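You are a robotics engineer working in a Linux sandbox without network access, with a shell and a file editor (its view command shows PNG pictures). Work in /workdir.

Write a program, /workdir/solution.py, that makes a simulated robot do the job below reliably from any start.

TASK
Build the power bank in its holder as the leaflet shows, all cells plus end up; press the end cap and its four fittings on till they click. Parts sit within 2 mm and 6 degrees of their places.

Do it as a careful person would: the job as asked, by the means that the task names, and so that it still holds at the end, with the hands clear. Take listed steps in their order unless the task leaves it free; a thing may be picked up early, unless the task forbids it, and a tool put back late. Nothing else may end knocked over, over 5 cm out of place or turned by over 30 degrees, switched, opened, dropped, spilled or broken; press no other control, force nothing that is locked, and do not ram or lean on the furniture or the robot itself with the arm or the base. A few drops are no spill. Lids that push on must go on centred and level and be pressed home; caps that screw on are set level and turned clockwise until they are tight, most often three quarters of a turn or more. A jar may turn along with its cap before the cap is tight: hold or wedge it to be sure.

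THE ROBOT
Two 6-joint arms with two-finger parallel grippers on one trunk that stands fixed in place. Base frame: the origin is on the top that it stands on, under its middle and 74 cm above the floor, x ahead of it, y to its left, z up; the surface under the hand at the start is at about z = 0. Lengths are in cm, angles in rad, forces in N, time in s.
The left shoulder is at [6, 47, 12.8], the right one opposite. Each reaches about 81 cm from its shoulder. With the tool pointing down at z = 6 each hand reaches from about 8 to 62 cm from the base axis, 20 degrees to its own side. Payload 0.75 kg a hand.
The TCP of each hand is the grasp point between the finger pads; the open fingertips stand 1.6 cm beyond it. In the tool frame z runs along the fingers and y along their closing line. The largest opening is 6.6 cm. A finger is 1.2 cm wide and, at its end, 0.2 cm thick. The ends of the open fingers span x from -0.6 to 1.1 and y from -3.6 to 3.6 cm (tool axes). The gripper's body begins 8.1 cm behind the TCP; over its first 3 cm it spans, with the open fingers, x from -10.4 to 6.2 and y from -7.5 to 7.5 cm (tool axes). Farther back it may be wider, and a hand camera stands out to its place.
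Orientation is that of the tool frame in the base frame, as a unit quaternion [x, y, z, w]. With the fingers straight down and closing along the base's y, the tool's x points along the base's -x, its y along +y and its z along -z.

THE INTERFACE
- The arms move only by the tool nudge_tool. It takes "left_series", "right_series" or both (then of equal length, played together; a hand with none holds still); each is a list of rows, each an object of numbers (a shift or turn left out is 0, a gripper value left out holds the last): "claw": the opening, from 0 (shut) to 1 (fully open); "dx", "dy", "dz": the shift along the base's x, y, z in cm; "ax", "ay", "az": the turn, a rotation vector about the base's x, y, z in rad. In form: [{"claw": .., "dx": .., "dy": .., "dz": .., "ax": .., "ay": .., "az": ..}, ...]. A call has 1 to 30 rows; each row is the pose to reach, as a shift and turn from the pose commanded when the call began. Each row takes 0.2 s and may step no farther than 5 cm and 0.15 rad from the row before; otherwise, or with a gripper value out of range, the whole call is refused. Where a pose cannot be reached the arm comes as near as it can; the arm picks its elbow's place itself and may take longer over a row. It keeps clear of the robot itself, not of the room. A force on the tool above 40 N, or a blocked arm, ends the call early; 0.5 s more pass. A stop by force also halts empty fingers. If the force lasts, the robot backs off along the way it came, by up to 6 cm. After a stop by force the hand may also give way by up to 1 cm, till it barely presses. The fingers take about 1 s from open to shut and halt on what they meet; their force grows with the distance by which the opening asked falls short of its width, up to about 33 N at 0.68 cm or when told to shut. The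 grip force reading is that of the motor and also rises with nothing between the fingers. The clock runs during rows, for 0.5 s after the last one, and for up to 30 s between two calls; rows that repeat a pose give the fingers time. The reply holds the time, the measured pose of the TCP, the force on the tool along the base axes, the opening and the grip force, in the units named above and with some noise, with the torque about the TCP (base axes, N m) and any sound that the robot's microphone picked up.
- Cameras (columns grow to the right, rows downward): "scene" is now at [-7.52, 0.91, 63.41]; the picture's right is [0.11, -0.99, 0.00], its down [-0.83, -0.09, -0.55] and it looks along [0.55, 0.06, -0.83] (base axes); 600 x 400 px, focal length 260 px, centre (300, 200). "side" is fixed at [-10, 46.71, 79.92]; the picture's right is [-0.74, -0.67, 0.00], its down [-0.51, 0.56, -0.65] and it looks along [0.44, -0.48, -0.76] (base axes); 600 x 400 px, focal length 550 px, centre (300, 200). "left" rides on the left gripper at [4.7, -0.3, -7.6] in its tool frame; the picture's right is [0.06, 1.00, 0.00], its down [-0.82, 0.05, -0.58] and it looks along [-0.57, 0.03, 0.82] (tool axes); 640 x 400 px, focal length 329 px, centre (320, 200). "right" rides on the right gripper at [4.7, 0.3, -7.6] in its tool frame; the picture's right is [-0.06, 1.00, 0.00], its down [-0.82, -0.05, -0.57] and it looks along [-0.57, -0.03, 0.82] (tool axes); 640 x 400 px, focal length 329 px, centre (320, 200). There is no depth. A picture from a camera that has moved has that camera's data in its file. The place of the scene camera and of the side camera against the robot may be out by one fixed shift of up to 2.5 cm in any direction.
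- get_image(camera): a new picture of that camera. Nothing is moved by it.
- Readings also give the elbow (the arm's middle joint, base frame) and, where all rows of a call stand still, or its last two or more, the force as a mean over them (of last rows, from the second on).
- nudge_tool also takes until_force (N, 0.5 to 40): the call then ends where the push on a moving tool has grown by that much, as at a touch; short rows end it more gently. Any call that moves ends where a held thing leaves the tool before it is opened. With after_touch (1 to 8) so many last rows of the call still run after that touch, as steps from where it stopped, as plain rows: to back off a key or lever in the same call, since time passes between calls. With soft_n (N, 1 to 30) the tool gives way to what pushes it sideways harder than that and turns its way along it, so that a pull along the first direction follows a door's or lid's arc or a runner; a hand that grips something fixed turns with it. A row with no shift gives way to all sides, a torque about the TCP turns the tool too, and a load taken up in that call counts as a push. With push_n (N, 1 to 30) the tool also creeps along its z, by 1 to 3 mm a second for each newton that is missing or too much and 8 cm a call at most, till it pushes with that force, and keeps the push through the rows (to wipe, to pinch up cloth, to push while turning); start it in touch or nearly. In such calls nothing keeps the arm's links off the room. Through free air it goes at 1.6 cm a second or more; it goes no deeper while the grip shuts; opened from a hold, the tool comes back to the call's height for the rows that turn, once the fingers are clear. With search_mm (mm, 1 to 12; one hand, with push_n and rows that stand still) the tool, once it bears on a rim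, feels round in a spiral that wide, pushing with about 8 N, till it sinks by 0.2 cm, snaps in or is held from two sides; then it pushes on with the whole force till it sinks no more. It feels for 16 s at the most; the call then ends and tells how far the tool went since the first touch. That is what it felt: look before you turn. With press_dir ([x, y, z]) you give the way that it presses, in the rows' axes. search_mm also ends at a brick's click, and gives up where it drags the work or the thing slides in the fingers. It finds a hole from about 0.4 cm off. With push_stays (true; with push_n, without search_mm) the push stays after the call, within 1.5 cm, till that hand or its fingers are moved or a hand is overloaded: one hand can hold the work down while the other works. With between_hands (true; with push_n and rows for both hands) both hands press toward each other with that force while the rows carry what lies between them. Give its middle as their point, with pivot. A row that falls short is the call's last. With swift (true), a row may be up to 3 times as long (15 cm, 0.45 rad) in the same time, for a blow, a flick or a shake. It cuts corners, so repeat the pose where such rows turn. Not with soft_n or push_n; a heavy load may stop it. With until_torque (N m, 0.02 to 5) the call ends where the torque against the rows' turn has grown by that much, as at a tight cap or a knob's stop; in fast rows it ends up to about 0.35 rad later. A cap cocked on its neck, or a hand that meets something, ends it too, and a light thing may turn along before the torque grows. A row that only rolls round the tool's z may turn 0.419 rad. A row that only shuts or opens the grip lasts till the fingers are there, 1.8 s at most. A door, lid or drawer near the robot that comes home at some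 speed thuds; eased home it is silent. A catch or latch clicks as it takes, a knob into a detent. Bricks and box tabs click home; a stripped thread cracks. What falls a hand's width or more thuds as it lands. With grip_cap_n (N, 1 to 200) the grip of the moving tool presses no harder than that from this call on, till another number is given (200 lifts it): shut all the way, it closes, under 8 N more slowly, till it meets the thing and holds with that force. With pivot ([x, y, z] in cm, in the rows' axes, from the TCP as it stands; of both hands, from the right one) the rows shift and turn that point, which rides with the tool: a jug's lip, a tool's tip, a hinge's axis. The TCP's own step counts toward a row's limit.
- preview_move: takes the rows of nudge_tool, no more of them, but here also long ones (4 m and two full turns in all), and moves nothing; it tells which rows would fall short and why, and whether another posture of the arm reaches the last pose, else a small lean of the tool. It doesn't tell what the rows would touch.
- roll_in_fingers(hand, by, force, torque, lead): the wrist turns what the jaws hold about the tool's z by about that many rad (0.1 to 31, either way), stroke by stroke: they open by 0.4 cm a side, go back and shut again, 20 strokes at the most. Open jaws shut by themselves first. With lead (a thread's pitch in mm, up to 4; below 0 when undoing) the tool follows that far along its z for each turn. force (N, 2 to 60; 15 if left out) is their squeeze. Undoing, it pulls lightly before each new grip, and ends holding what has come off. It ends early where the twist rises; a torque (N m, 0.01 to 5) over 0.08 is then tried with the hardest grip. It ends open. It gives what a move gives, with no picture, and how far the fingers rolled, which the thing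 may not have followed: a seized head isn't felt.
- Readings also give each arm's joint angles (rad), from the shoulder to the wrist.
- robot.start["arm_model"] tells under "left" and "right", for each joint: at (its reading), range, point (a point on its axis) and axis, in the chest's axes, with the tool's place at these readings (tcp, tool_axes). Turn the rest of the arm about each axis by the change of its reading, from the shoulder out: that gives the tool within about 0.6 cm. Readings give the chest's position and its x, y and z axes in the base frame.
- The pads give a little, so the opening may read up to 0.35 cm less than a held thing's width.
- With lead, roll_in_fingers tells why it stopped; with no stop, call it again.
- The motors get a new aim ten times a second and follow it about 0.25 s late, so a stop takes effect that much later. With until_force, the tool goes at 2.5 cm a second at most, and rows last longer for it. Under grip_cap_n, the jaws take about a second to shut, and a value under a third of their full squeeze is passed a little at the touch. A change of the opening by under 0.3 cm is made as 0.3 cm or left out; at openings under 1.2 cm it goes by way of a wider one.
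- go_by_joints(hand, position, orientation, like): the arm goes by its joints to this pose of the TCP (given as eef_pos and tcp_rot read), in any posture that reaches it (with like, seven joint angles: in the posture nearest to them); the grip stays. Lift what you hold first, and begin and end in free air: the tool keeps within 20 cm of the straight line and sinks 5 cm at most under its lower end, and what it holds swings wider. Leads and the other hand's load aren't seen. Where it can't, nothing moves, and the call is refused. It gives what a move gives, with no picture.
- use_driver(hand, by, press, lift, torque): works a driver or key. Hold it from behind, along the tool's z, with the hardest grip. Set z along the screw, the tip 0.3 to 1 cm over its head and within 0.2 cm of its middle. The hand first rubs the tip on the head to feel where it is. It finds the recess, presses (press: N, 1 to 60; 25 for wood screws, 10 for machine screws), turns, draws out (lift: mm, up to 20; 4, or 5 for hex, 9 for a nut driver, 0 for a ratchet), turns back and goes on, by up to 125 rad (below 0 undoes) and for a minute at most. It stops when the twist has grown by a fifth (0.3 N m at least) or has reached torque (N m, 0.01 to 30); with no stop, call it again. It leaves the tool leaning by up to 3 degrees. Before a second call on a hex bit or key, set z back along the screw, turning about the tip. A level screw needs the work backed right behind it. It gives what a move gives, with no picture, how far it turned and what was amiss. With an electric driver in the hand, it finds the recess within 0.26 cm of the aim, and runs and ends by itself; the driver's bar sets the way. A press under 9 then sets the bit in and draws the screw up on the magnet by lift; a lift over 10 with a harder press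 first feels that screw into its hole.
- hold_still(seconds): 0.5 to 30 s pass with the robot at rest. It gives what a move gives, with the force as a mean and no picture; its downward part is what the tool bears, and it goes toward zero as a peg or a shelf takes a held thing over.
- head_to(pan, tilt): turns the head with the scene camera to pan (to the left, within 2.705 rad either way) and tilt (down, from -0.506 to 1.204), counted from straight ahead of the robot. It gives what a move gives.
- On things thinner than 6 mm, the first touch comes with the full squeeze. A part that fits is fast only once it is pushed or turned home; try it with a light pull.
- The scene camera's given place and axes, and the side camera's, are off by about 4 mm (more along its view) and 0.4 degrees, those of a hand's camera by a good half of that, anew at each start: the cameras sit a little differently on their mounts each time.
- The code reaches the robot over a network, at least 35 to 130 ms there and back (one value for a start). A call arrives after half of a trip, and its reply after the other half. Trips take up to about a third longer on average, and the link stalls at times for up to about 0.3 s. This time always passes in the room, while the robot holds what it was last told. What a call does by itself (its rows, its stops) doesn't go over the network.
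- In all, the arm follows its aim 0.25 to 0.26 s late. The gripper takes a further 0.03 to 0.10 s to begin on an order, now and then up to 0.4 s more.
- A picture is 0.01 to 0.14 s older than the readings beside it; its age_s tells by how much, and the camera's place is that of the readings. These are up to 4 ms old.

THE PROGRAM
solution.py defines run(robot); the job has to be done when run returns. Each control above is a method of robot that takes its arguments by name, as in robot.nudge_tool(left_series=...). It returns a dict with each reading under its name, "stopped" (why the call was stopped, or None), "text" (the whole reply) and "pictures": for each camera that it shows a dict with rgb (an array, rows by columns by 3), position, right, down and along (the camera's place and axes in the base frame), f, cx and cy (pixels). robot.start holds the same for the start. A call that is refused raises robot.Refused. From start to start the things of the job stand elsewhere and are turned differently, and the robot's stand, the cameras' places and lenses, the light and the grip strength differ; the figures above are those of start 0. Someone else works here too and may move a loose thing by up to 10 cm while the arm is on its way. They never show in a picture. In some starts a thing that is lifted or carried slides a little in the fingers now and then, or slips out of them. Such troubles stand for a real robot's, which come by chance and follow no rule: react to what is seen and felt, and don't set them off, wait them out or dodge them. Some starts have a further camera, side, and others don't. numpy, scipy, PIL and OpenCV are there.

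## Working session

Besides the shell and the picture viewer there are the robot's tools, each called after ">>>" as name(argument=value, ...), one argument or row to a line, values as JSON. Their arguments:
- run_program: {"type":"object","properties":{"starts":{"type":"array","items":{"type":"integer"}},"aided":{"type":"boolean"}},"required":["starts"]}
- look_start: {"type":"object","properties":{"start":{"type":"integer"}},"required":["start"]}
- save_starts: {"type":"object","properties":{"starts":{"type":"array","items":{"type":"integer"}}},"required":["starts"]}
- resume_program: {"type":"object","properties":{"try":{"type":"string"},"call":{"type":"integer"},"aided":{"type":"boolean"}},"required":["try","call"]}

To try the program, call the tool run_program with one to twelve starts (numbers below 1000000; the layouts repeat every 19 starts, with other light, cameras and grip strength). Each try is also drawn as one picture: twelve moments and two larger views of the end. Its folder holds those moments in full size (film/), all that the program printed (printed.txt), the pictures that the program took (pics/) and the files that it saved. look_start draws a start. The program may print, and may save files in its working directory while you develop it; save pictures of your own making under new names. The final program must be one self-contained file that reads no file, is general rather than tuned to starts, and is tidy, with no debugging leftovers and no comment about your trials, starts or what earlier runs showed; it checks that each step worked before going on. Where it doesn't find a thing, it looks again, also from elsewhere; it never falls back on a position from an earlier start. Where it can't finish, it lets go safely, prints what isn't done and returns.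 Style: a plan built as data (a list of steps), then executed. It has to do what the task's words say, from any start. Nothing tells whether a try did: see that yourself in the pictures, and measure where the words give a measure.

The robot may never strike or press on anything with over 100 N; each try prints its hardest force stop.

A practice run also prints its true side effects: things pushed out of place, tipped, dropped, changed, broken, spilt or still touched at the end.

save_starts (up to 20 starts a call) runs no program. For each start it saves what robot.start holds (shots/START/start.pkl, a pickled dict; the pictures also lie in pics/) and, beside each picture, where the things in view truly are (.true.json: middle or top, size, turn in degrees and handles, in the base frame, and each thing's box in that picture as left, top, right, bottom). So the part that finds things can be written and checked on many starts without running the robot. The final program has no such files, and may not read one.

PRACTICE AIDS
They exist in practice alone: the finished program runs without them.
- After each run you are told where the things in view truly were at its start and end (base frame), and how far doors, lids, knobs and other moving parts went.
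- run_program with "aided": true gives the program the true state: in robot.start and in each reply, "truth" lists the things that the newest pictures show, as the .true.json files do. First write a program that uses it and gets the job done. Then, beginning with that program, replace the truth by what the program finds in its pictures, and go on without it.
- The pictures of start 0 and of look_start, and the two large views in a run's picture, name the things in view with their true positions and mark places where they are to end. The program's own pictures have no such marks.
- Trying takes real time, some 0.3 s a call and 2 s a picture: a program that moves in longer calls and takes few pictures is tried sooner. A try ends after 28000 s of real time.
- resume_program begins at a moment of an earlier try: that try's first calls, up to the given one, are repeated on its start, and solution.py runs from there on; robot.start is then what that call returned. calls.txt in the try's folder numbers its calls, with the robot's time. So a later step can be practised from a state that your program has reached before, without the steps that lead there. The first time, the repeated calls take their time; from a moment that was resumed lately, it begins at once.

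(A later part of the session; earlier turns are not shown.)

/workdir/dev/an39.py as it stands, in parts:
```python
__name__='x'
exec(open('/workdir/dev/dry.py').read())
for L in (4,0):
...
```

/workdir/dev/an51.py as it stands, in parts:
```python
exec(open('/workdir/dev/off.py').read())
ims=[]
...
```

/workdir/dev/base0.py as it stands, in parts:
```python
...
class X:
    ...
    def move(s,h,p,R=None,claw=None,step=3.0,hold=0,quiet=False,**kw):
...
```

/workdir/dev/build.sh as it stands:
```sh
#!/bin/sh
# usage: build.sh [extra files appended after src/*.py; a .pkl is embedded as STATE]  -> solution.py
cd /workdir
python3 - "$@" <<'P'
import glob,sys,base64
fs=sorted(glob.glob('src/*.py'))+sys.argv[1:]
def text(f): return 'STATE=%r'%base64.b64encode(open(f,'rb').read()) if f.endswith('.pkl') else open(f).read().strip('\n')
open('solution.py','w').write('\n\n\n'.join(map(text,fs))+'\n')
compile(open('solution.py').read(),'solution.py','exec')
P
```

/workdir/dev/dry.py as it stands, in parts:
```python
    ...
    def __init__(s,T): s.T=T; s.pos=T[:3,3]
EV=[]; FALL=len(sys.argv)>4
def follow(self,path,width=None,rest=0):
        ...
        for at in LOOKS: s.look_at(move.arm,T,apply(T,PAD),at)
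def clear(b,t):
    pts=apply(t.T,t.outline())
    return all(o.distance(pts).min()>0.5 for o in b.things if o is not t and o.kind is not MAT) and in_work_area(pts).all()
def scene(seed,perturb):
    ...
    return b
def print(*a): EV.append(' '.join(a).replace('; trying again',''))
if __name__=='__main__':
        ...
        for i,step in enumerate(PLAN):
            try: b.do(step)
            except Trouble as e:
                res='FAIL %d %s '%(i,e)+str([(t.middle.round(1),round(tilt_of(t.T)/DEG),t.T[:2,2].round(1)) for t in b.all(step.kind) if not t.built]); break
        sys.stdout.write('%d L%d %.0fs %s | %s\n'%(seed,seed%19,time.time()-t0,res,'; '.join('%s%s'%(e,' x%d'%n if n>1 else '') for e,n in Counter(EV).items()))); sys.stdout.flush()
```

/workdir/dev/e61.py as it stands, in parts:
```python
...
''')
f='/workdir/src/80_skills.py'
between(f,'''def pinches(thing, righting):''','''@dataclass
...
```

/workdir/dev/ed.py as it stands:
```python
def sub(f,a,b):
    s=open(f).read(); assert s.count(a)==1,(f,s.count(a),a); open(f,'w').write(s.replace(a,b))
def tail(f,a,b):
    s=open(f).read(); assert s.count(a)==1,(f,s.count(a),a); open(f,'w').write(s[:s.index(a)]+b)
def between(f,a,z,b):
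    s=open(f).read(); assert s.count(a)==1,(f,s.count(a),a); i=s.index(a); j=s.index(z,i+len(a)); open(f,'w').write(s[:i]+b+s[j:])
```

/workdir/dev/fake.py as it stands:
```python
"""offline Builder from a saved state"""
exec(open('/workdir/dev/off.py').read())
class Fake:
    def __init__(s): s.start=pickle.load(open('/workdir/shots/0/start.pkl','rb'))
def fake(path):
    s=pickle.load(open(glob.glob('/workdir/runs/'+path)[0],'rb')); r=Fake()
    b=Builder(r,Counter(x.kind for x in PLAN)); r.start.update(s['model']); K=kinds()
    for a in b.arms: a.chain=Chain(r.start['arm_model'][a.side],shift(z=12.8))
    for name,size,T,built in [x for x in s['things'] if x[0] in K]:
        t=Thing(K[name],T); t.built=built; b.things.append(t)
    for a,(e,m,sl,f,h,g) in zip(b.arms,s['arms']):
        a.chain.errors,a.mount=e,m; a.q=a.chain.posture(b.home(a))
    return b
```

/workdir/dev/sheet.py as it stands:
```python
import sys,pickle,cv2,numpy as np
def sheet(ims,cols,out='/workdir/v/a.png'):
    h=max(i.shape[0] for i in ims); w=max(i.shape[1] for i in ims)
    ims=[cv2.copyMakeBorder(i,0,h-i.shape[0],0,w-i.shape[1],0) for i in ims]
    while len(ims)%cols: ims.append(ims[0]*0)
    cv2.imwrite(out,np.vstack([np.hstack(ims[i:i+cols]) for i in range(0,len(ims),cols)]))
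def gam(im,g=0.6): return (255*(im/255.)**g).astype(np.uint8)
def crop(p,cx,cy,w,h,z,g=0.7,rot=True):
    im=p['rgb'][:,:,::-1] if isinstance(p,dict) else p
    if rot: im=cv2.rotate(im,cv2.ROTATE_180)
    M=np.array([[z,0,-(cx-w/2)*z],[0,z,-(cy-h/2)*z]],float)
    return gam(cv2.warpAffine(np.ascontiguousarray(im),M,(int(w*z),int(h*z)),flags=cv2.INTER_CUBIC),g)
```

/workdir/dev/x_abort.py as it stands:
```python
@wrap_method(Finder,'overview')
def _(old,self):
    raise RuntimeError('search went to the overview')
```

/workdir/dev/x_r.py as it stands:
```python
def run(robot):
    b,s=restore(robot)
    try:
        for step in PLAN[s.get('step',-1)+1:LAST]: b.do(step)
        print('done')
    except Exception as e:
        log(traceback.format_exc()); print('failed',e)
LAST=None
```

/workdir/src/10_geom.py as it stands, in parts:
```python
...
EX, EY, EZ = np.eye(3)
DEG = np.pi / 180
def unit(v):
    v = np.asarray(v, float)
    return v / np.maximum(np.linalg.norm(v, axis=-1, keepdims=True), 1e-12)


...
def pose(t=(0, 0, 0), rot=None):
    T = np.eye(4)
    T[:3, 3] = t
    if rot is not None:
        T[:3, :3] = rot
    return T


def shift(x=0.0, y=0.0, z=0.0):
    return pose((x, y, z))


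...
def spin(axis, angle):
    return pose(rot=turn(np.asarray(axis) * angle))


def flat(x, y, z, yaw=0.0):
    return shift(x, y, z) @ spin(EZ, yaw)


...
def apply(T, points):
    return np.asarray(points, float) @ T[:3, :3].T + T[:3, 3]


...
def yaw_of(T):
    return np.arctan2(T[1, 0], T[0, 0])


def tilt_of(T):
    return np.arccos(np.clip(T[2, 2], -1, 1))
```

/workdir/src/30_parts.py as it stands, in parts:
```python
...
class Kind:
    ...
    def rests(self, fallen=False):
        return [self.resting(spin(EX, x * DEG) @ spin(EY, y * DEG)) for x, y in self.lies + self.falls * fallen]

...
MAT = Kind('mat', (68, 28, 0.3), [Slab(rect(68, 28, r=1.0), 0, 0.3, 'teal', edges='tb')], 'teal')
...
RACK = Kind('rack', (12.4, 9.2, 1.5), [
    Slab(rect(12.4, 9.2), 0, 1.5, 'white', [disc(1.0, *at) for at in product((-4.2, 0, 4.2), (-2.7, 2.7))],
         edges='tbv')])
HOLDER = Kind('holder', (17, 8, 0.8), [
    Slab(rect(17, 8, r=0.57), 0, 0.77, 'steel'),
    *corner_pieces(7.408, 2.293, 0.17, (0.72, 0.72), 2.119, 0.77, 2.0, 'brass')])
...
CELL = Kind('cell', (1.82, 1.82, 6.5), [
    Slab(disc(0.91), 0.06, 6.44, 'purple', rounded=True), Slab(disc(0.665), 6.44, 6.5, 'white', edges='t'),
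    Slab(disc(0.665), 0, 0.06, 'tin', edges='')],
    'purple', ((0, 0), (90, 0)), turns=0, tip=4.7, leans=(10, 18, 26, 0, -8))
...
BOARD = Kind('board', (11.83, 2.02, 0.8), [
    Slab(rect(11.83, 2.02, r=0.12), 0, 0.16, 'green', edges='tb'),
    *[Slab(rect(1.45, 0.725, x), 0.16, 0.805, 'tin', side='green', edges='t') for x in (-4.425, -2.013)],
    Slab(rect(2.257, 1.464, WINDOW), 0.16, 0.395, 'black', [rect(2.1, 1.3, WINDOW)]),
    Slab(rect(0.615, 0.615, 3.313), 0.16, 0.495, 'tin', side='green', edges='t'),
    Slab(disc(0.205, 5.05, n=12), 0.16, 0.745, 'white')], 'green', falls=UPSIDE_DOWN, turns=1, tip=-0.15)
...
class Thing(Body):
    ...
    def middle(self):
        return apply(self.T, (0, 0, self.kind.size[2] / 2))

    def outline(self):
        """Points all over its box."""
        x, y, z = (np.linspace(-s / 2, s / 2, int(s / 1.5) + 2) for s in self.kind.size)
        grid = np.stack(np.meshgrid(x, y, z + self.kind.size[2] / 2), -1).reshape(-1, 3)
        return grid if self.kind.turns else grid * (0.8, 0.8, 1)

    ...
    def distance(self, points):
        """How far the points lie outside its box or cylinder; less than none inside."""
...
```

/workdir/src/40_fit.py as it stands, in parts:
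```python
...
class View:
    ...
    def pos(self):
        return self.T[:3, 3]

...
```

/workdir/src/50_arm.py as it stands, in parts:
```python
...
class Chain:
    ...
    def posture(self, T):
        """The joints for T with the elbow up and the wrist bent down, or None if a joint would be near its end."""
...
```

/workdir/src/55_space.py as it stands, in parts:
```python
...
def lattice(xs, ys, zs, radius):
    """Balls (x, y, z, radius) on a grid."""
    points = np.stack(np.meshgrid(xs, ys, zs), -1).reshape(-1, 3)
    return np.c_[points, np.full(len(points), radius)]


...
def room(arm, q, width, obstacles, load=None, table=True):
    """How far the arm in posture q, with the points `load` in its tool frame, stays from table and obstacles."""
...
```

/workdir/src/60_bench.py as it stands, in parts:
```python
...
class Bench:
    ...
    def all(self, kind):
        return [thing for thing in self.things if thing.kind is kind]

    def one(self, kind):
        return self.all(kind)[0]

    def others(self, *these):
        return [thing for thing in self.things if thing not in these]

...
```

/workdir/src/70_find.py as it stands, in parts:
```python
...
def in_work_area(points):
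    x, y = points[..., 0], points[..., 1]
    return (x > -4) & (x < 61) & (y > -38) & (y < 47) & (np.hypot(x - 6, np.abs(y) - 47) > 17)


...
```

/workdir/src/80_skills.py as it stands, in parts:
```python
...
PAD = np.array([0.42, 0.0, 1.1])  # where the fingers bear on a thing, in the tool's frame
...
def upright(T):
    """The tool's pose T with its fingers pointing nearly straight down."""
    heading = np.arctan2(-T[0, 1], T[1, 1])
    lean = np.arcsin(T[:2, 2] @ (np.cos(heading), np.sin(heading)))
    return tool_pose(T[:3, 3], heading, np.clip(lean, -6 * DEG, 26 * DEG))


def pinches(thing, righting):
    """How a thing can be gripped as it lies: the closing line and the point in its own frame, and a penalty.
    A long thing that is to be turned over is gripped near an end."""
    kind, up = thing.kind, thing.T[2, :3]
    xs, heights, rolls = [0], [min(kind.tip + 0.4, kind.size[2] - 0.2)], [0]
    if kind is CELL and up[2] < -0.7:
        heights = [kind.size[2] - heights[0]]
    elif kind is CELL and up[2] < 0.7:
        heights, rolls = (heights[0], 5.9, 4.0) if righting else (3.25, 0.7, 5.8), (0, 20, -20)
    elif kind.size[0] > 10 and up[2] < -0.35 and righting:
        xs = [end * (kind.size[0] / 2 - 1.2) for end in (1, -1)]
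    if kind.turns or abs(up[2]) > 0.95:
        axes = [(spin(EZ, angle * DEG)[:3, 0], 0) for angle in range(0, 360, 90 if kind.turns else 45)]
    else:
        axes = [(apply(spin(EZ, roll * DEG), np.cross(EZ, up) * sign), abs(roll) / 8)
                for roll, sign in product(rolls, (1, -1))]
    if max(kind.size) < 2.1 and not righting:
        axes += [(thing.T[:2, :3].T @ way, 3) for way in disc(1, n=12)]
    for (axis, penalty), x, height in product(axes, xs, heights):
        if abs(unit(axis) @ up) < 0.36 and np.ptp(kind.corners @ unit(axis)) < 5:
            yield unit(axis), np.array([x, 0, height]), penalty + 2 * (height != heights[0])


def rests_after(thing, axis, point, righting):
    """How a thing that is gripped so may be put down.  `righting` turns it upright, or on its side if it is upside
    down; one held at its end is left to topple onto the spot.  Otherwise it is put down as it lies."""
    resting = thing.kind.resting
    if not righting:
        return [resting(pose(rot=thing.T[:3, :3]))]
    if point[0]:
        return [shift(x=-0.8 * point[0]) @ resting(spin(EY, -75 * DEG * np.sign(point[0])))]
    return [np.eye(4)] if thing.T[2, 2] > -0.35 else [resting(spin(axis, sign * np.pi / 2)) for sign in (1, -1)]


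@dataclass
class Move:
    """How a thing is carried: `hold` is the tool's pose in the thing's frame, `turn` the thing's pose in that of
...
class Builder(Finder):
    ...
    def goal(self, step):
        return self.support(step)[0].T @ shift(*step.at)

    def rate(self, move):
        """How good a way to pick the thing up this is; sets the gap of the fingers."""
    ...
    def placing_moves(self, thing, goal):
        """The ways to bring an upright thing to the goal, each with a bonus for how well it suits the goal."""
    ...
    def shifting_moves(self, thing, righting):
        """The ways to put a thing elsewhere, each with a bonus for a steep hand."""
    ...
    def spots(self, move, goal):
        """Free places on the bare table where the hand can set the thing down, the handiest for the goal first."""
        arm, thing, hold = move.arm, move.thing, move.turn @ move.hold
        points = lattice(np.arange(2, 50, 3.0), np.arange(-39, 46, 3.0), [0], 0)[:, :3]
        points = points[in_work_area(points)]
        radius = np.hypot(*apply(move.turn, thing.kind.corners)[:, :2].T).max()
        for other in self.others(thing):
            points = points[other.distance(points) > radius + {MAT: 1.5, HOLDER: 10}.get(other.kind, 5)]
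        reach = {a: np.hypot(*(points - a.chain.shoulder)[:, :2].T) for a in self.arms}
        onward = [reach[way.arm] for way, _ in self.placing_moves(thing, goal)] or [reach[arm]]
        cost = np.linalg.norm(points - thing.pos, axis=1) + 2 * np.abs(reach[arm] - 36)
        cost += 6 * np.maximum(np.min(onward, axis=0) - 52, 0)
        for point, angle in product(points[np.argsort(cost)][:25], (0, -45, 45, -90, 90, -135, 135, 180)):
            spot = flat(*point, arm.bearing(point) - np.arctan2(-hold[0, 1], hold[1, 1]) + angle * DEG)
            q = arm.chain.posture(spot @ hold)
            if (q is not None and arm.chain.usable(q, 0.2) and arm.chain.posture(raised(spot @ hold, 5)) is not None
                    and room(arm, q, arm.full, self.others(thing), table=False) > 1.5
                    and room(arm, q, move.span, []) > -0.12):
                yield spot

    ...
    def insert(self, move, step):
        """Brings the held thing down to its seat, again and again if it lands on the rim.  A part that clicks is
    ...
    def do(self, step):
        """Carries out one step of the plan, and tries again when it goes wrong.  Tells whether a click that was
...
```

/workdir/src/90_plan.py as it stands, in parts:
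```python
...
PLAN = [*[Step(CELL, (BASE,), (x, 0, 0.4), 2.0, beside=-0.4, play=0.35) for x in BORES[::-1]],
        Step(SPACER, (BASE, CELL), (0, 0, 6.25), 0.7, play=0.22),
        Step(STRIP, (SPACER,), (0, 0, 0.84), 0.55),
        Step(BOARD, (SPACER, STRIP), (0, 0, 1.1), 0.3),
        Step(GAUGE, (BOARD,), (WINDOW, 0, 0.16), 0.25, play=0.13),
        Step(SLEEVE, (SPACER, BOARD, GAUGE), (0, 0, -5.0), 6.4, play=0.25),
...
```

View /workdir/v/an51.png

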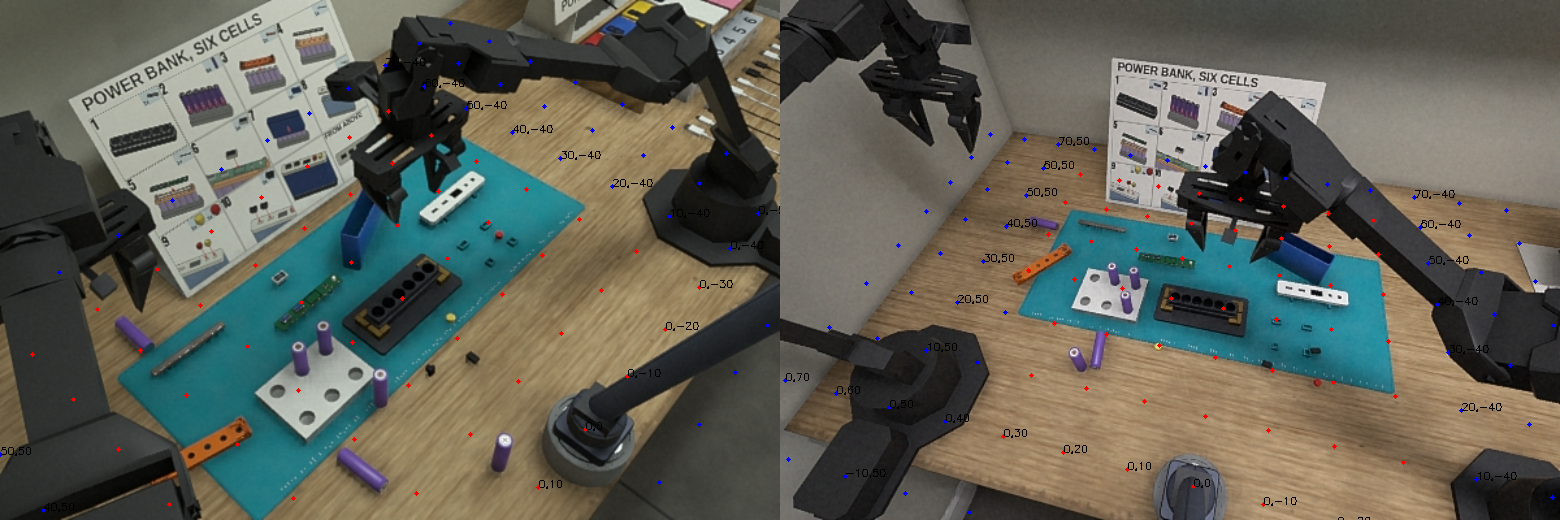

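```bash
cd /workdir && python3 - <<'E'
import sys; sys.path.insert(0,'/workdir/dev')
from ed import *
f='/workdir/src/80_skills.py'
sub(f,'''        points = lattice(np.arange(2, 50, 3.0), np.arange(-39, 46, 3.0), [0], 0)[:, :3]
        points = points[in_work_area(points)]
        radius = np.hypot(*apply(move.turn, thing.kind.corners)[:, :2].T).max()
''','''        radius = np.hypot(*apply(move.turn, thing.kind.corners)[:, :2].T).max()
        points = lattice(np.arange(2, 50, 3.0), np.arange(-39, 46, 3.0), [0], 0)[:, :3]
        points = points[in_work_area(points) & (points[:, 0] > radius - 2)]
''')
E
sed -i 's/^LAST=None/LAST=None/' dev/x_r.py; echo "LAST=10" > dev/x_last.py; dev/build.sh dev/hooks.py dev/x_r.py dev/x_abort.py dev/x_last.py runs/039_start148/s7.pkl && echo built
```

```text
built
```

>>> resume_program(
  try="runs/039_start148",
  call=578,
)

```text
start 148: the program ran to its end; ended at 727 s after 21 calls; force stops 0; side effects: none; picture: runs/040_start148/film.png
truly, at the start (base frame, cm): purple cell middle [22.3, 22.7, 3.6], turned 161.0 degrees; purple cell middle [17.6, 15.9, 0.9], turned 92.0 degrees; purple cell middle [22.4, -2.4, 3.6], turned -174.0 degrees; purple cell middle [49.7, 23.7, 3.6], turned 166.0 degrees; purple cell middle [32.0, 16.0, 3.9], turned -90.0 degrees; purple cell middle [32.0, 11.8, 3.9], turned -90.0 degrees; orange cell spacer middle [37.0, 27.3, 1.0], turned 167.0 degrees; contact strip middle [45.8, 23.5, 1.1], turned -92.0 degrees; green charge board middle [39.8, 7.5, 1.4], turned -88.0 degrees; charge gauge middle [45.8, 7.5, 1.3], turned -90.0 degrees; blue aluminium sleeve middle [47.3, -15.3, 3.8], turned -108.0 degrees; white end cap middle [37.8, -21.5, 1.5], turned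 -90.0 degrees; rubber port cover middle [14.9, -1.1, 0.6], turned 118.0 degrees; rubber port cover middle [12.9, -19.8, 0.6], turned -120.0 degrees; red power button middle [27.9, -17.6, 0.9], turned 136.0 degrees; yellow torch lens middle [23.9, -8.6, 0.9], turned -115.0 degrees
truly, at the end (base frame, cm): purple cell middle [30.4, -0.6, 4.7], turned 137.0 degrees; purple cell middle [30.4, 3.6, 4.7], turned -99.0 degrees; purple cell middle [30.4, -6.7, 4.7], turned -168.0 degrees; purple cell middle [30.4, 1.5, 4.7], turned 115.0 degrees; purple cell middle [30.4, -2.6, 4.7], turned -115.0 degrees; purple cell middle [30.3, -4.6, 4.7], turned -113.0 degrees; orange cell spacer middle [30.4, -1.5, 8.0], turned 90.0 degrees; contact strip middle [30.4, -1.5, 8.3], turned -90.0 degrees; green charge board middle [35.8, 3.5, 0.7], turned -89.0 degrees; charge gauge middle [45.8, 7.5, 1.3], turned -90.0 degrees; blue aluminium sleeve middle [47.3, -15.3, 3.8], turned -108.0 degrees; white end cap middle [37.8, -21.5, 1.5], turned -90.0 degrees; rubber port cover middle [14.9, -1.1, 0.6], turned 118.0 degrees; rubber port cover middle [12.9, -19.8, 0.6], turned -120.0 degrees; red power button middle [27.9, -17.6, 0.9], turned 136.0 degrees; yellow torch lens middle [23.9, -8.6, 0.9], turned -115.0 degrees
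the left arm was stopped: stopped in row 6 (left hand): the held thing left the tool; the commanded pose is now the measured one; trying again
there is no way to grip the board; trying again
there is no way to grip the board; trying again
there is no way to grip the board; trying again
there is no way to grip the board; trying again
there is no way to grip the board; trying again
there is no way to grip the board; trying again
there is no way to grip the board; trying again
failed too many tries have failed
```

```bash
cd /workdir && grep -v "creep\|locate\|stops so far" runs/040_start148/log.txt | cut -c1-170 | head -14; cat > dev/an50.py <<'E'
exec(open('/workdir/dev/off.py').read())
import glob
ims=[cv2.resize(cv2.imread(f),None,fx=.6,fy=.6) for f in sorted(glob.glob('/workdir/runs/040_start148/o*.jpg'))[-2:]]
cv2.imwrite('/workdir/v/an50.png',np.hstack(ims))
E
python3 dev/an50.py
```

```text
STEP 8 board 579 time 595 cpu 1
 PICK 579 board left [39.81  8.    1.44] tilt 0 gap 1.4 tool z [ 0.01 -0.1  -0.99]
  jaws [-0.   0.1  0. ] mm [-0.  0. -0.] deg w 1.89
  grip 594 True agree 0.92 moved [0.1 0.1 0.7] mm [-0.  -0.7  0.3] deg w 1.89
  tips in part [-0.03  0.06]
   call 595 {} {'stopped': 'stopped in row 6 (left hand): the held thing left the tool; the commanded pose is now the measured one', 'stopped in row 6 (left hand)': 'the 
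PRINT 595 the left arm was stopped: stopped in row 6 (left hand): the held thing left the tool; the commanded pose is now the measured one; trying again
EXAMINE [34.33  2.64  1.  ] left [597, 599]
  FOUND board [35.88  3.9   0.71] z 0.31 tilt 0 yaw -88 ['0.86', '0.96']
SEARCHED time 615 cpu 4
SAVED f599.pkl call 599
PRINT 599 there is no way to grip the board; trying again
PRINT 599 there is no way to grip the board; trying again
PRINT 599 there is no way to grip the board; trying again
```

View /workdir/v/an50.png

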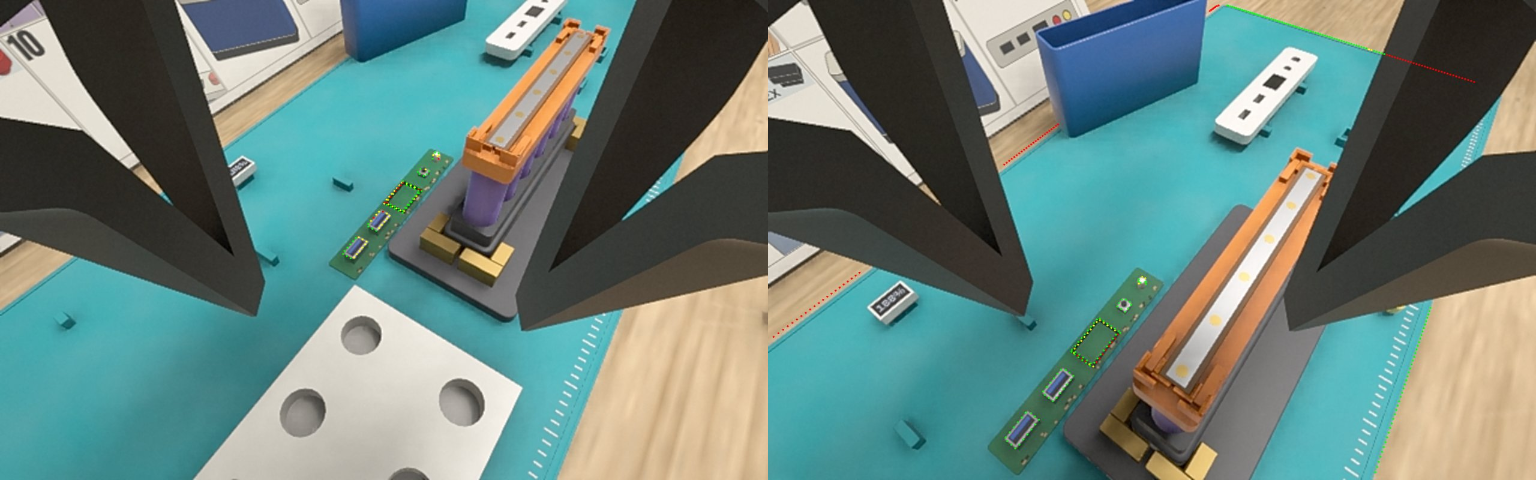

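```bash
cd /workdir && cat > dev/an52.py <<'E'
exec(open('/workdir/dev/fake.py').read())
b=fake('040_start148/f599.pkl')
c=b.one(BOARD); goal=b.goal(PLAN[8]); print(b.one(HOLDER).pos,b.one(RACK).pos)
def show(tag,m):
    T=c.T@m.hold; q=m.arm.chain.posture(T)
    if q is None: return
    rooms={t.kind.name:round(float(room(m.arm,q,m.span+.7,[t],table=False)),2) for t in b.others(c,*b.all(MAT)) if room(m.arm,q,m.span+.7,[t],table=False)<.3}
    print(tag,m.arm.side,apply(m.hold,PAD),T[:3,2],rooms,'%.2f'%b.rate(m))
for m,_ in b.placing_moves(c,goal): show('place',m)
for m,_ in b.shifting_moves(c,False):
    if m.arm.side=='left': show('shift',m)
E
python3 dev/an52.py | cut -c1-170
```

```text
[30.47 -1.12  0.3 ] [29.35 16.33  0.3 ]
place left [0.   0.   0.42] [ 0.  0. -1.] {'holder': -0.24, 'base': 0.11, 'contact strip': -0.33, 'cell': -0.33, 'spacer': -0.87} -inf
place left [0.   0.   0.47] [ 0.01 -0.1  -0.99] {'holder': -0.25, 'base': 0.1, 'contact strip': -0.35, 'cell': -0.7, 'spacer': -0.8} -inf
place left [0.   0.   0.52] [ 0.01 -0.21 -0.98] {'holder': -0.25, 'base': 0.1, 'contact strip': -0.17, 'cell': -0.61, 'spacer': -0.81} -inf
place right [0.   0.   0.47] [-0.    0.11 -0.99] {'holder': -0.26, 'base': 0.13, 'contact strip': -0.34, 'cell': -0.62, 'spacer': -0.96} -inf
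place right [0.   0.   0.52] [-0.    0.21 -0.98] {'holder': -0.26, 'base': 0.14, 'contact strip': -0.32, 'cell': -0.18, 'spacer': -0.95} -inf
shift left [0.08 0.   0.55] [-0.01  0.26 -0.97] {'holder': -0.29, 'base': 0.02, 'contact strip': -0.28, 'cell': -0.62, 'spacer': -0.96} -inf
shift left [-0.    0.    0.43] [ 0.  0. -1.] {'holder': -0.25, 'base': 0.11, 'contact strip': -0.33, 'cell': -0.34, 'spacer': -0.86} -inf
shift left [-0.08  0.    0.55] [ 0.01 -0.26 -0.97] {'holder': -0.26, 'base': 0.09, 'contact strip': -0.02, 'cell': -0.34, 'spacer': -0.65} -inf
shift left [-0.23  0.    0.64] [ 0.02 -0.5  -0.87] {'holder': -0.35, 'base': 0.08, 'contact strip': 0.12, 'spacer': -0.78, 'cell': -0.47} -inf
shift left [-0.44 -0.    0.69] [ 0.02 -0.71 -0.71] {'holder': -0.48, 'base': 0.05} -inf
shift left [-0.45 -0.    0.7 ] [ 0.02 -0.71 -0.71] {'holder': -0.53, 'rack': -0.71, 'base': 0.08} -inf
shift left [-0.23 -0.    0.65] [ 0.02 -0.5  -0.87] {'holder': -0.41, 'base': 0.08, 'spacer': 0.02, 'cell': 0.25} -inf
shift left [-0.08 -0.    0.55] [ 0.01 -0.26 -0.97] {'holder': -0.29, 'base': 0.08, 'contact strip': -0.27, 'spacer': -0.57, 'cell': -0.71} -inf
shift left [-0.   -0.    0.43] [ 0.  0. -1.] {'holder': -0.25, 'base': 0.09, 'contact strip': -0.35, 'cell': -0.69, 'spacer': -0.86} -inf
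shift left [ 0.08 -0.    0.55] [-0.01  0.26 -0.97] {'holder': -0.26, 'base': 0.15, 'contact strip': -0.31, 'cell': -0.48, 'spacer': -0.94} -inf
```

```bash
cd /workdir && python3 - <<'E'
import sys; sys.path.insert(0,'/workdir/dev')
from ed import *
f='/workdir/src/80_skills.py'
between(f,'''def pinches(thing, righting):''','''    if kind.turns or abs(up[2]) > 0.95:''','''def pinches(thing, righting):
    """How a thing can be gripped as it lies: the closing line and the point in its own frame, and a penalty."""
    kind, up = thing.kind, thing.T[2, :3]
    height, rolls = min(kind.tip + 0.4, kind.size[2] - 0.2), [0]
    points = [(x * (kind.size[0] / 2 - 1), 0, height) for x in ((0, 1, -1, 0.5, -0.5) if kind.size[0] > 10 else [0])]
    if kind is CELL and up[2] < -0.7:
        points = [(0, 0, kind.size[2] - height)]
    elif kind is CELL and up[2] < 0.7:
        points, rolls = [(0, 0, z) for z in ((height, 5.9, 4.0) if righting else (3.25, 0.7, 5.8))], (0, 20, -20)
''')
sub(f,'''    for (axis, penalty), x, height in product(axes, xs, heights):
        if abs(unit(axis) @ up) < 0.36 and np.ptp(kind.corners @ unit(axis)) < 5:
            yield unit(axis), np.array([x, 0, height]), penalty + 2 * (height != heights[0])
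''','''    for (axis, penalty), point in product(axes, points):
        if abs(unit(axis) @ up) < 0.36 and np.ptp(kind.corners @ unit(axis)) < 5:
            yield unit(axis), point, penalty + 2 * (point != points[0])
''')
between(f,'''    """How a thing that is gripped so may be put down.''','''@dataclass
class Move:''','''    """How a thing that is gripped so may be put down: as it lies or, `righting`, upright.  One that is upside down
    is first laid on its side or, if it is long, held by an end and left to topple over onto the spot."""
    resting = thing.kind.resting
    if not righting:
        return [resting(pose(rot=thing.T[:3, :3]))]
    if thing.T[2, 2] > -0.35:
        return [np.eye(4)]
    if thing.kind.size[0] < 10:
        return [resting(spin(axis, sign * np.pi / 2)) for sign in (1, -1)]
    return [shift(x=-0.8 * point[0]) @ resting(spin(EY, -75 * DEG * np.sign(point[0])))] * (abs(point[0]) > 4)


''')
f='/workdir/dev/dry.py'
sub(f,"def clear(b,t):","def clear(b,t,gap=.5):")
sub(f,"o.distance(pts).min()>0.5","o.distance(pts).min()>gap")
sub(f,"def print(*a):",'''def drop(b,step,rng):
    ts=[t for t in b.all(step.kind) if not t.built]; t=ts[rng.integers(len(ts))]; T=t.T; H=b.one(HOLDER); a=t.middle[:2]; rs=t.kind.rests(True)
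    for _ in range(300):
        c=a+(H.pos[:2]-a)*rng.uniform(0,1)+rng.normal(size=2)*2
        on=abs(c[0]-b.one(MAT).pos[0])<14 and abs(c[1]-b.one(MAT).pos[1])<34
        t.T=flat(*c,.3*on,yaw_of(T)+rng.normal()*(.3 if t.kind.size[0]>10 else 3))@rs[rng.integers(len(rs))]
        if clear(b,t,.05): return
    t.T=T
def print(*a):''')
sub(f,"            try: b.do(step)","            if sys.argv[-1]=='D': drop(b,step,np.random.default_rng(seed*100+i))\n            try: b.do(step)")
sub(f,"FALL=len(sys.argv)>4","FALL=sys.argv[-1]=='F'")
sub(f,"if not t.built]); break","""if not t.built])
                if sys.argv[-1]!='D': break
                t=min([t for t in b.all(step.kind) if not t.built],key=lambda t:b.one(HOLDER).distance(t.middle[None])[0]); pts=apply(t.T,t.outline())
                sys.stdout.write('DROPFAIL %d %s %s rel %s tilt %.0f near %s | %s\\n'%(seed,step.kind.name,EV[-1][:40],(t.middle-b.one(HOLDER).pos).round(1),tilt_of(t.T)/DEG,{o.kind.name:round(float(o.distance(pts).min()),1) for o in b.others(t,*b.all(MAT)) if o.distance(pts).min()<2},EV[-9:-8])); res='had'
                for a in b.arms: a.held=None
                t.T=b.goal(step); t.built=True""")
E
export OMP_NUM_THREADS=1 OPENBLAS_NUM_THREADS=1; (timeout 560 python3 dev/dry.py 1000 1012 0 D > v/dryD1.txt 2>&1 &  timeout 560 python3 dev/dry.py 1012 1024 0 D > v/dryD2.txt 2>&1; wait); grep -c "^10" v/dryD?.txt; grep -h "DROPFAIL\|Error" v/dryD1.txt v/dryD2.txt | cut -c1-200
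```

```text
v/dryD1.txt:12
v/dryD2.txt:12
DROPFAIL 1017 end cap there is no way to grip the end cap rel [ 5.8 -7.3  0.5] tilt 180 near {'holder': 0.2} | ['gaug(41,36 t90)>l(41,36 t0)']
DROPFAIL 1017 red button there is no way to grip the red button rel [-2.9 -3.   0.5] tilt 180 near {'holder': 0.1, 'base': 0.5, 'cell': 2.0, 'sleeve': 1.3} | ['there is no way to grip the end cap']
DROPFAIL 1019 yellow lens there is no way to grip the yellow lens rel [-3.3 -5.4  0.5] tilt 180 near {'holder': 0.1, 'base': 0.9, 'cell': 1.9, 'sleeve': 1.6} | ['red (24,-5 t65)>r(14,-12 t0)']
```

```bash
cd /workdir && dev/build.sh dev/hooks.py dev/x_r.py dev/x_abort.py dev/x_last.py runs/039_start148/s7.pkl && echo built
```

```text
built
```

>>> resume_program(
  try="runs/039_start148",
  call=578,
)

```text
start 148: the program ran to its end; ended at 850 s after 143 calls; force stops 0; side effects: none; picture: runs/041_start148/film.png
truly, at the start (base frame, cm): purple cell middle [22.3, 22.7, 3.6], turned 161.0 degrees; purple cell middle [17.6, 15.9, 0.9], turned 92.0 degrees; purple cell middle [22.4, -2.4, 3.6], turned -174.0 degrees; purple cell middle [49.7, 23.7, 3.6], turned 166.0 degrees; purple cell middle [32.0, 16.0, 3.9], turned -90.0 degrees; purple cell middle [32.0, 11.8, 3.9], turned -90.0 degrees; orange cell spacer middle [37.0, 27.3, 1.0], turned 167.0 degrees; contact strip middle [45.8, 23.5, 1.1], turned -92.0 degrees; green charge board middle [39.8, 7.5, 1.4], turned -88.0 degrees; charge gauge middle [45.8, 7.5, 1.3], turned -90.0 degrees; blue aluminium sleeve middle [47.3, -15.3, 3.8], turned -108.0 degrees; white end cap middle [37.8, -21.5, 1.5], turned -90.0 degrees; rubber port cover middle [14.9, -1.1, 0.6], turned 118.0 degrees; rubber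 port cover middle [12.9, -19.8, 0.6], turned -120.0 degrees; red power button middle [27.9, -17.6, 0.9], turned 136.0 degrees; yellow torch lens middle [23.9, -8.6, 0.9], turned -115.0 degrees
truly, at the end (base frame, cm): purple cell middle [30.4, -0.6, 4.7], turned 137.0 degrees; purple cell middle [30.4, 3.6, 4.7], turned -99.0 degrees; purple cell middle [30.4, -6.7, 4.7], turned -168.0 degrees; purple cell middle [30.4, 1.5, 4.7], turned 115.0 degrees; purple cell middle [30.4, -2.6, 4.7], turned -115.0 degrees; purple cell middle [30.3, -4.6, 4.7], turned -113.0 degrees; orange cell spacer middle [30.4, -1.5, 8.0], turned 90.0 degrees; contact strip middle [30.4, -1.5, 8.3], turned -90.0 degrees; green charge board middle [30.4, -1.5, 8.9], turned -90.0 degrees; charge gauge middle [30.4, -2.3, 8.9], turned -89.0 degrees; blue aluminium sleeve middle [47.3, -15.3, 3.8], turned -108.0 degrees; white end cap middle [37.8, -21.5, 1.5], turned -90.0 degrees; rubber port cover middle [14.9, -1.1, 0.6], turned 118.0 degrees; rubber port cover middle [12.9, -19.8, 0.6], turned -120.0 degrees; red power button middle [27.9, -17.6, 0.9], turned 136.0 degrees; yellow torch lens middle [23.9, -8.6, 0.9], turned -115.0 degrees
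done
```

```bash
cd /workdir && grep -v "creep\|locate\|stops so far" runs/041_start148/log.txt | cut -c1-150 | head -30; grep -n "" runs/039_start148/calls.txt | sed -n '592,597p' | cut -c1-120
```

```text
STEP 8 board 579 time 0 cpu 0
 PICK 579 board left [39.81  8.    1.44] tilt 0 gap 1.4 tool z [ 0.01 -0.1  -0.99]
  jaws [0. 0. 0.] mm [0. 0. 0.] deg w 1.88
  grip 606 True agree 0.79 moved [-0.4  0.   0.2] mm [-0.8 -0.9 -0. ] deg w 1.88
  tips in part [-0.19 -0.1 ]
  grip 608 True agree 0.76 moved [ 0.1 -0.  -0.2] mm [ 0.2  0.3 -0.1] deg w 1.88
  grip 610 True agree 0.85 moved [-0.6 -0.   1.2] mm [ 0.1 -0.9 -0. ] deg w 1.88
  grip 613 True agree 0.85 moved [ 0.1  0.  -0.3] mm [-0.6  0.4  0.2] deg w 1.88
  UNUSED 613
  SINK 631 from [0.1 0.5 4.5] mm [-0.2 -0.2  0. ] deg rests -0.07 owed 0.52 now [ 0.1 -0.4 -0.7] mm [-1.1 -0.5 -0.1] deg
  jaws [0.3 0.3 0.2] mm [0. 0. 0.] deg w 2.88
RESULT board True [ 0.2  0.1 -0.2] mm [-0.1 -0.1  0.1] deg
SAVED s8.pkl call 638
STEP 9 gauge 638 time 60 cpu 6
 PICK 638 gauge left [45.86  7.99  1.3 ] tilt 0 gap 1.4 tool z [ 0.   -0.1  -0.99]
  jaws [0.2 0.  0.3] mm [0. 0. 0.] deg w 1.09
  grip 677 True agree 0.94 moved [-0.4 -0.  -0.4] mm [ 0.1  0.6 -0.1] deg w 1.09
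  tips in part [0.29 0.41]
  grip 679 True agree 0.97 moved [ 0. -0.  0.] mm [ 0.  -0.1 -0. ] deg w 1.09
  grip 681 True agree 0.98 moved [-0. -0. -0.] mm [-0.   0.2 -0. ] deg w 1.09
  grip 684 True agree 0.81 moved [ 0. -0.  0.] mm [-0.  -0.1  0. ] deg w 1.09
  SINK 714 from [0.1 0.3 4.1] mm [-0.1  0.1  0.2] deg rests 0.01 owed 0.43 now [ 0.3 -0.1  0.1] mm [-0.6 -0.3  0.2] deg
  jaws [-0.7  0.6  0.4] mm [0.3 0.  0.1] deg w 2.08
RESULT gauge True [-0.2 -0.   0.4] mm [0.4 0.4 0.1] deg
SAVED s9.pkl call 721
PRINT 721 done
592:592 720.4 s nudge_tool
593:593 720.4 s get_image
594:594 722.6 s nudge_tool
595:595 725.0 s nudge_tool
596:596 725.1 s get_image
597:597 727.3 s nudge_tool
```

```bash
cd /workdir && tail -2 runs/040_start148/calls.txt && dev/build.sh dev/hooks.py dev/x_r.py dev/x_abort.py <(echo LAST=9) runs/040_start148/f599.pkl 2>&1 | tail -1; echo "LAST=9" > dev/x_last.py; dev/build.sh dev/hooks.py dev/x_r.py dev/x_abort.py dev/x_last.py runs/040_start148/f599.pkl && echo built
```

```text
598 726.8 s nudge_tool
599 726.8 s get_image
built
```

>>> resume_program(
  try="runs/040_start148",
  call=599,
)

```text
start 148: the program ran to its end; ended at 735 s after 8 calls; force stops 0; side effects: none; picture: runs/042_start148/film.png
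truly, at the start (base frame, cm): purple cell middle [22.3, 22.7, 3.6], turned 161.0 degrees; purple cell middle [17.6, 15.9, 0.9], turned 92.0 degrees; purple cell middle [22.4, -2.4, 3.6], turned -174.0 degrees; purple cell middle [49.7, 23.7, 3.6], turned 166.0 degrees; purple cell middle [32.0, 16.0, 3.9], turned -90.0 degrees; purple cell middle [32.0, 11.8, 3.9], turned -90.0 degrees; orange cell spacer middle [37.0, 27.3, 1.0], turned 167.0 degrees; contact strip middle [45.8, 23.5, 1.1], turned -92.0 degrees; green charge board middle [39.8, 7.5, 1.4], turned -88.0 degrees; charge gauge middle [45.8, 7.5, 1.3], turned -90.0 degrees; blue aluminium sleeve middle [47.3, -15.3, 3.8], turned -108.0 degrees; white end cap middle [37.8, -21.5, 1.5], turned -90.0 degrees; rubber port cover middle [14.9, -1.1, 0.6], turned 118.0 degrees; rubber port cover middle [12.9, -19.8, 0.6], turned -120.0 degrees; red power button middle [27.9, -17.6, 0.9], turned 136.0 degrees; yellow torch lens middle [23.9, -8.6, 0.9], turned -115.0 degrees
truly, at the end (base frame, cm): purple cell middle [30.4, -0.6, 4.7], turned 137.0 degrees; purple cell middle [30.4, 3.6, 4.7], turned -99.0 degrees; purple cell middle [30.4, -6.7, 4.7], turned -168.0 degrees; purple cell middle [30.4, 1.5, 4.7], turned 115.0 degrees; purple cell middle [30.4, -2.6, 4.7], turned -115.0 degrees; purple cell middle [30.3, -4.6, 4.7], turned -113.0 degrees; orange cell spacer middle [30.4, -1.5, 8.0], turned 90.0 degrees; contact strip middle [30.4, -1.5, 8.3], turned -90.0 degrees; green charge board middle [35.7, 4.2, 1.2], turned -52.0 degrees; charge gauge middle [45.8, 7.5, 1.3], turned -90.0 degrees; blue aluminium sleeve middle [47.3, -15.3, 3.8], turned -108.0 degrees; white end cap middle [37.8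, -21.5, 1.5], turned -90.0 degrees; rubber port cover middle [14.9, -1.1, 0.6], turned 118.0 degrees; rubber port cover middle [12.9, -19.8, 0.6], turned -120.0 degrees; red power button middle [27.9, -17.6, 0.9], turned 136.0 degrees; yellow torch lens middle [23.9, -8.6, 0.9], turned -115.0 degrees
the board is not where it was; trying again
failed CRASH RuntimeError('search went to the overview')
```

```bash
cd /workdir && grep -v "creep\|stops so far" runs/042_start148/log.txt | cut -c1-150 | head -12; cat > dev/show.py <<'E'
import cv2,glob,sys,numpy as np
run=sys.argv[1]; fs=sorted(glob.glob('/workdir/runs/%s*/o*.jpg'%run))
if len(sys.argv)>2: fs=[f for f in fs if str(int(f[-8:-4])) in sys.argv[2:]]
ims=[cv2.resize(cv2.imread(f),None,fx=.6,fy=.6,interpolation=cv2.INTER_AREA) for f in fs[:6]]
for im,f in zip(ims,fs): cv2.putText(im,f[-8:-4],(5,20),0,.7,(0,0,255),2)
if len(ims)%2: ims.append(ims[0]*0)
cv2.imwrite('/workdir/v/show.jpg',np.vstack([np.hstack(ims[i:i+2]) for i in range(0,len(ims),2)]))
E
python3 dev/show.py 042
```

```text
STEP 8 board 600 time 23 cpu 0
 PICK 600 board left [35.88  3.9   0.71] tilt 0 gap 1.4 tool z [ 0.  0. -1.]
  locate 602 board agree 0.06 moved [12.6 -1.3  0.1] mm [-0.  -0.  -2.5] deg at [37.15  3.77  0.32] tilt 0.2
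PRINT 602 the board is not where it was; trying again
EXAMINE [37.15  3.77  1.  ] left [605, 607]
  locate 607 mat agree 0.62 moved [ 0.5 -0.7 -0. ] mm [-0.  0.  0.] deg at [36.11 -0.63  0.3 ] tilt 0.0
Traceback (most recent call last):
  File "solution.py", line 2196, in _
    try: r=old(self,step)
           ~~~^^^^^^^^^^^
  File "solution.py", line 1981, in do
    self.search(places)
```

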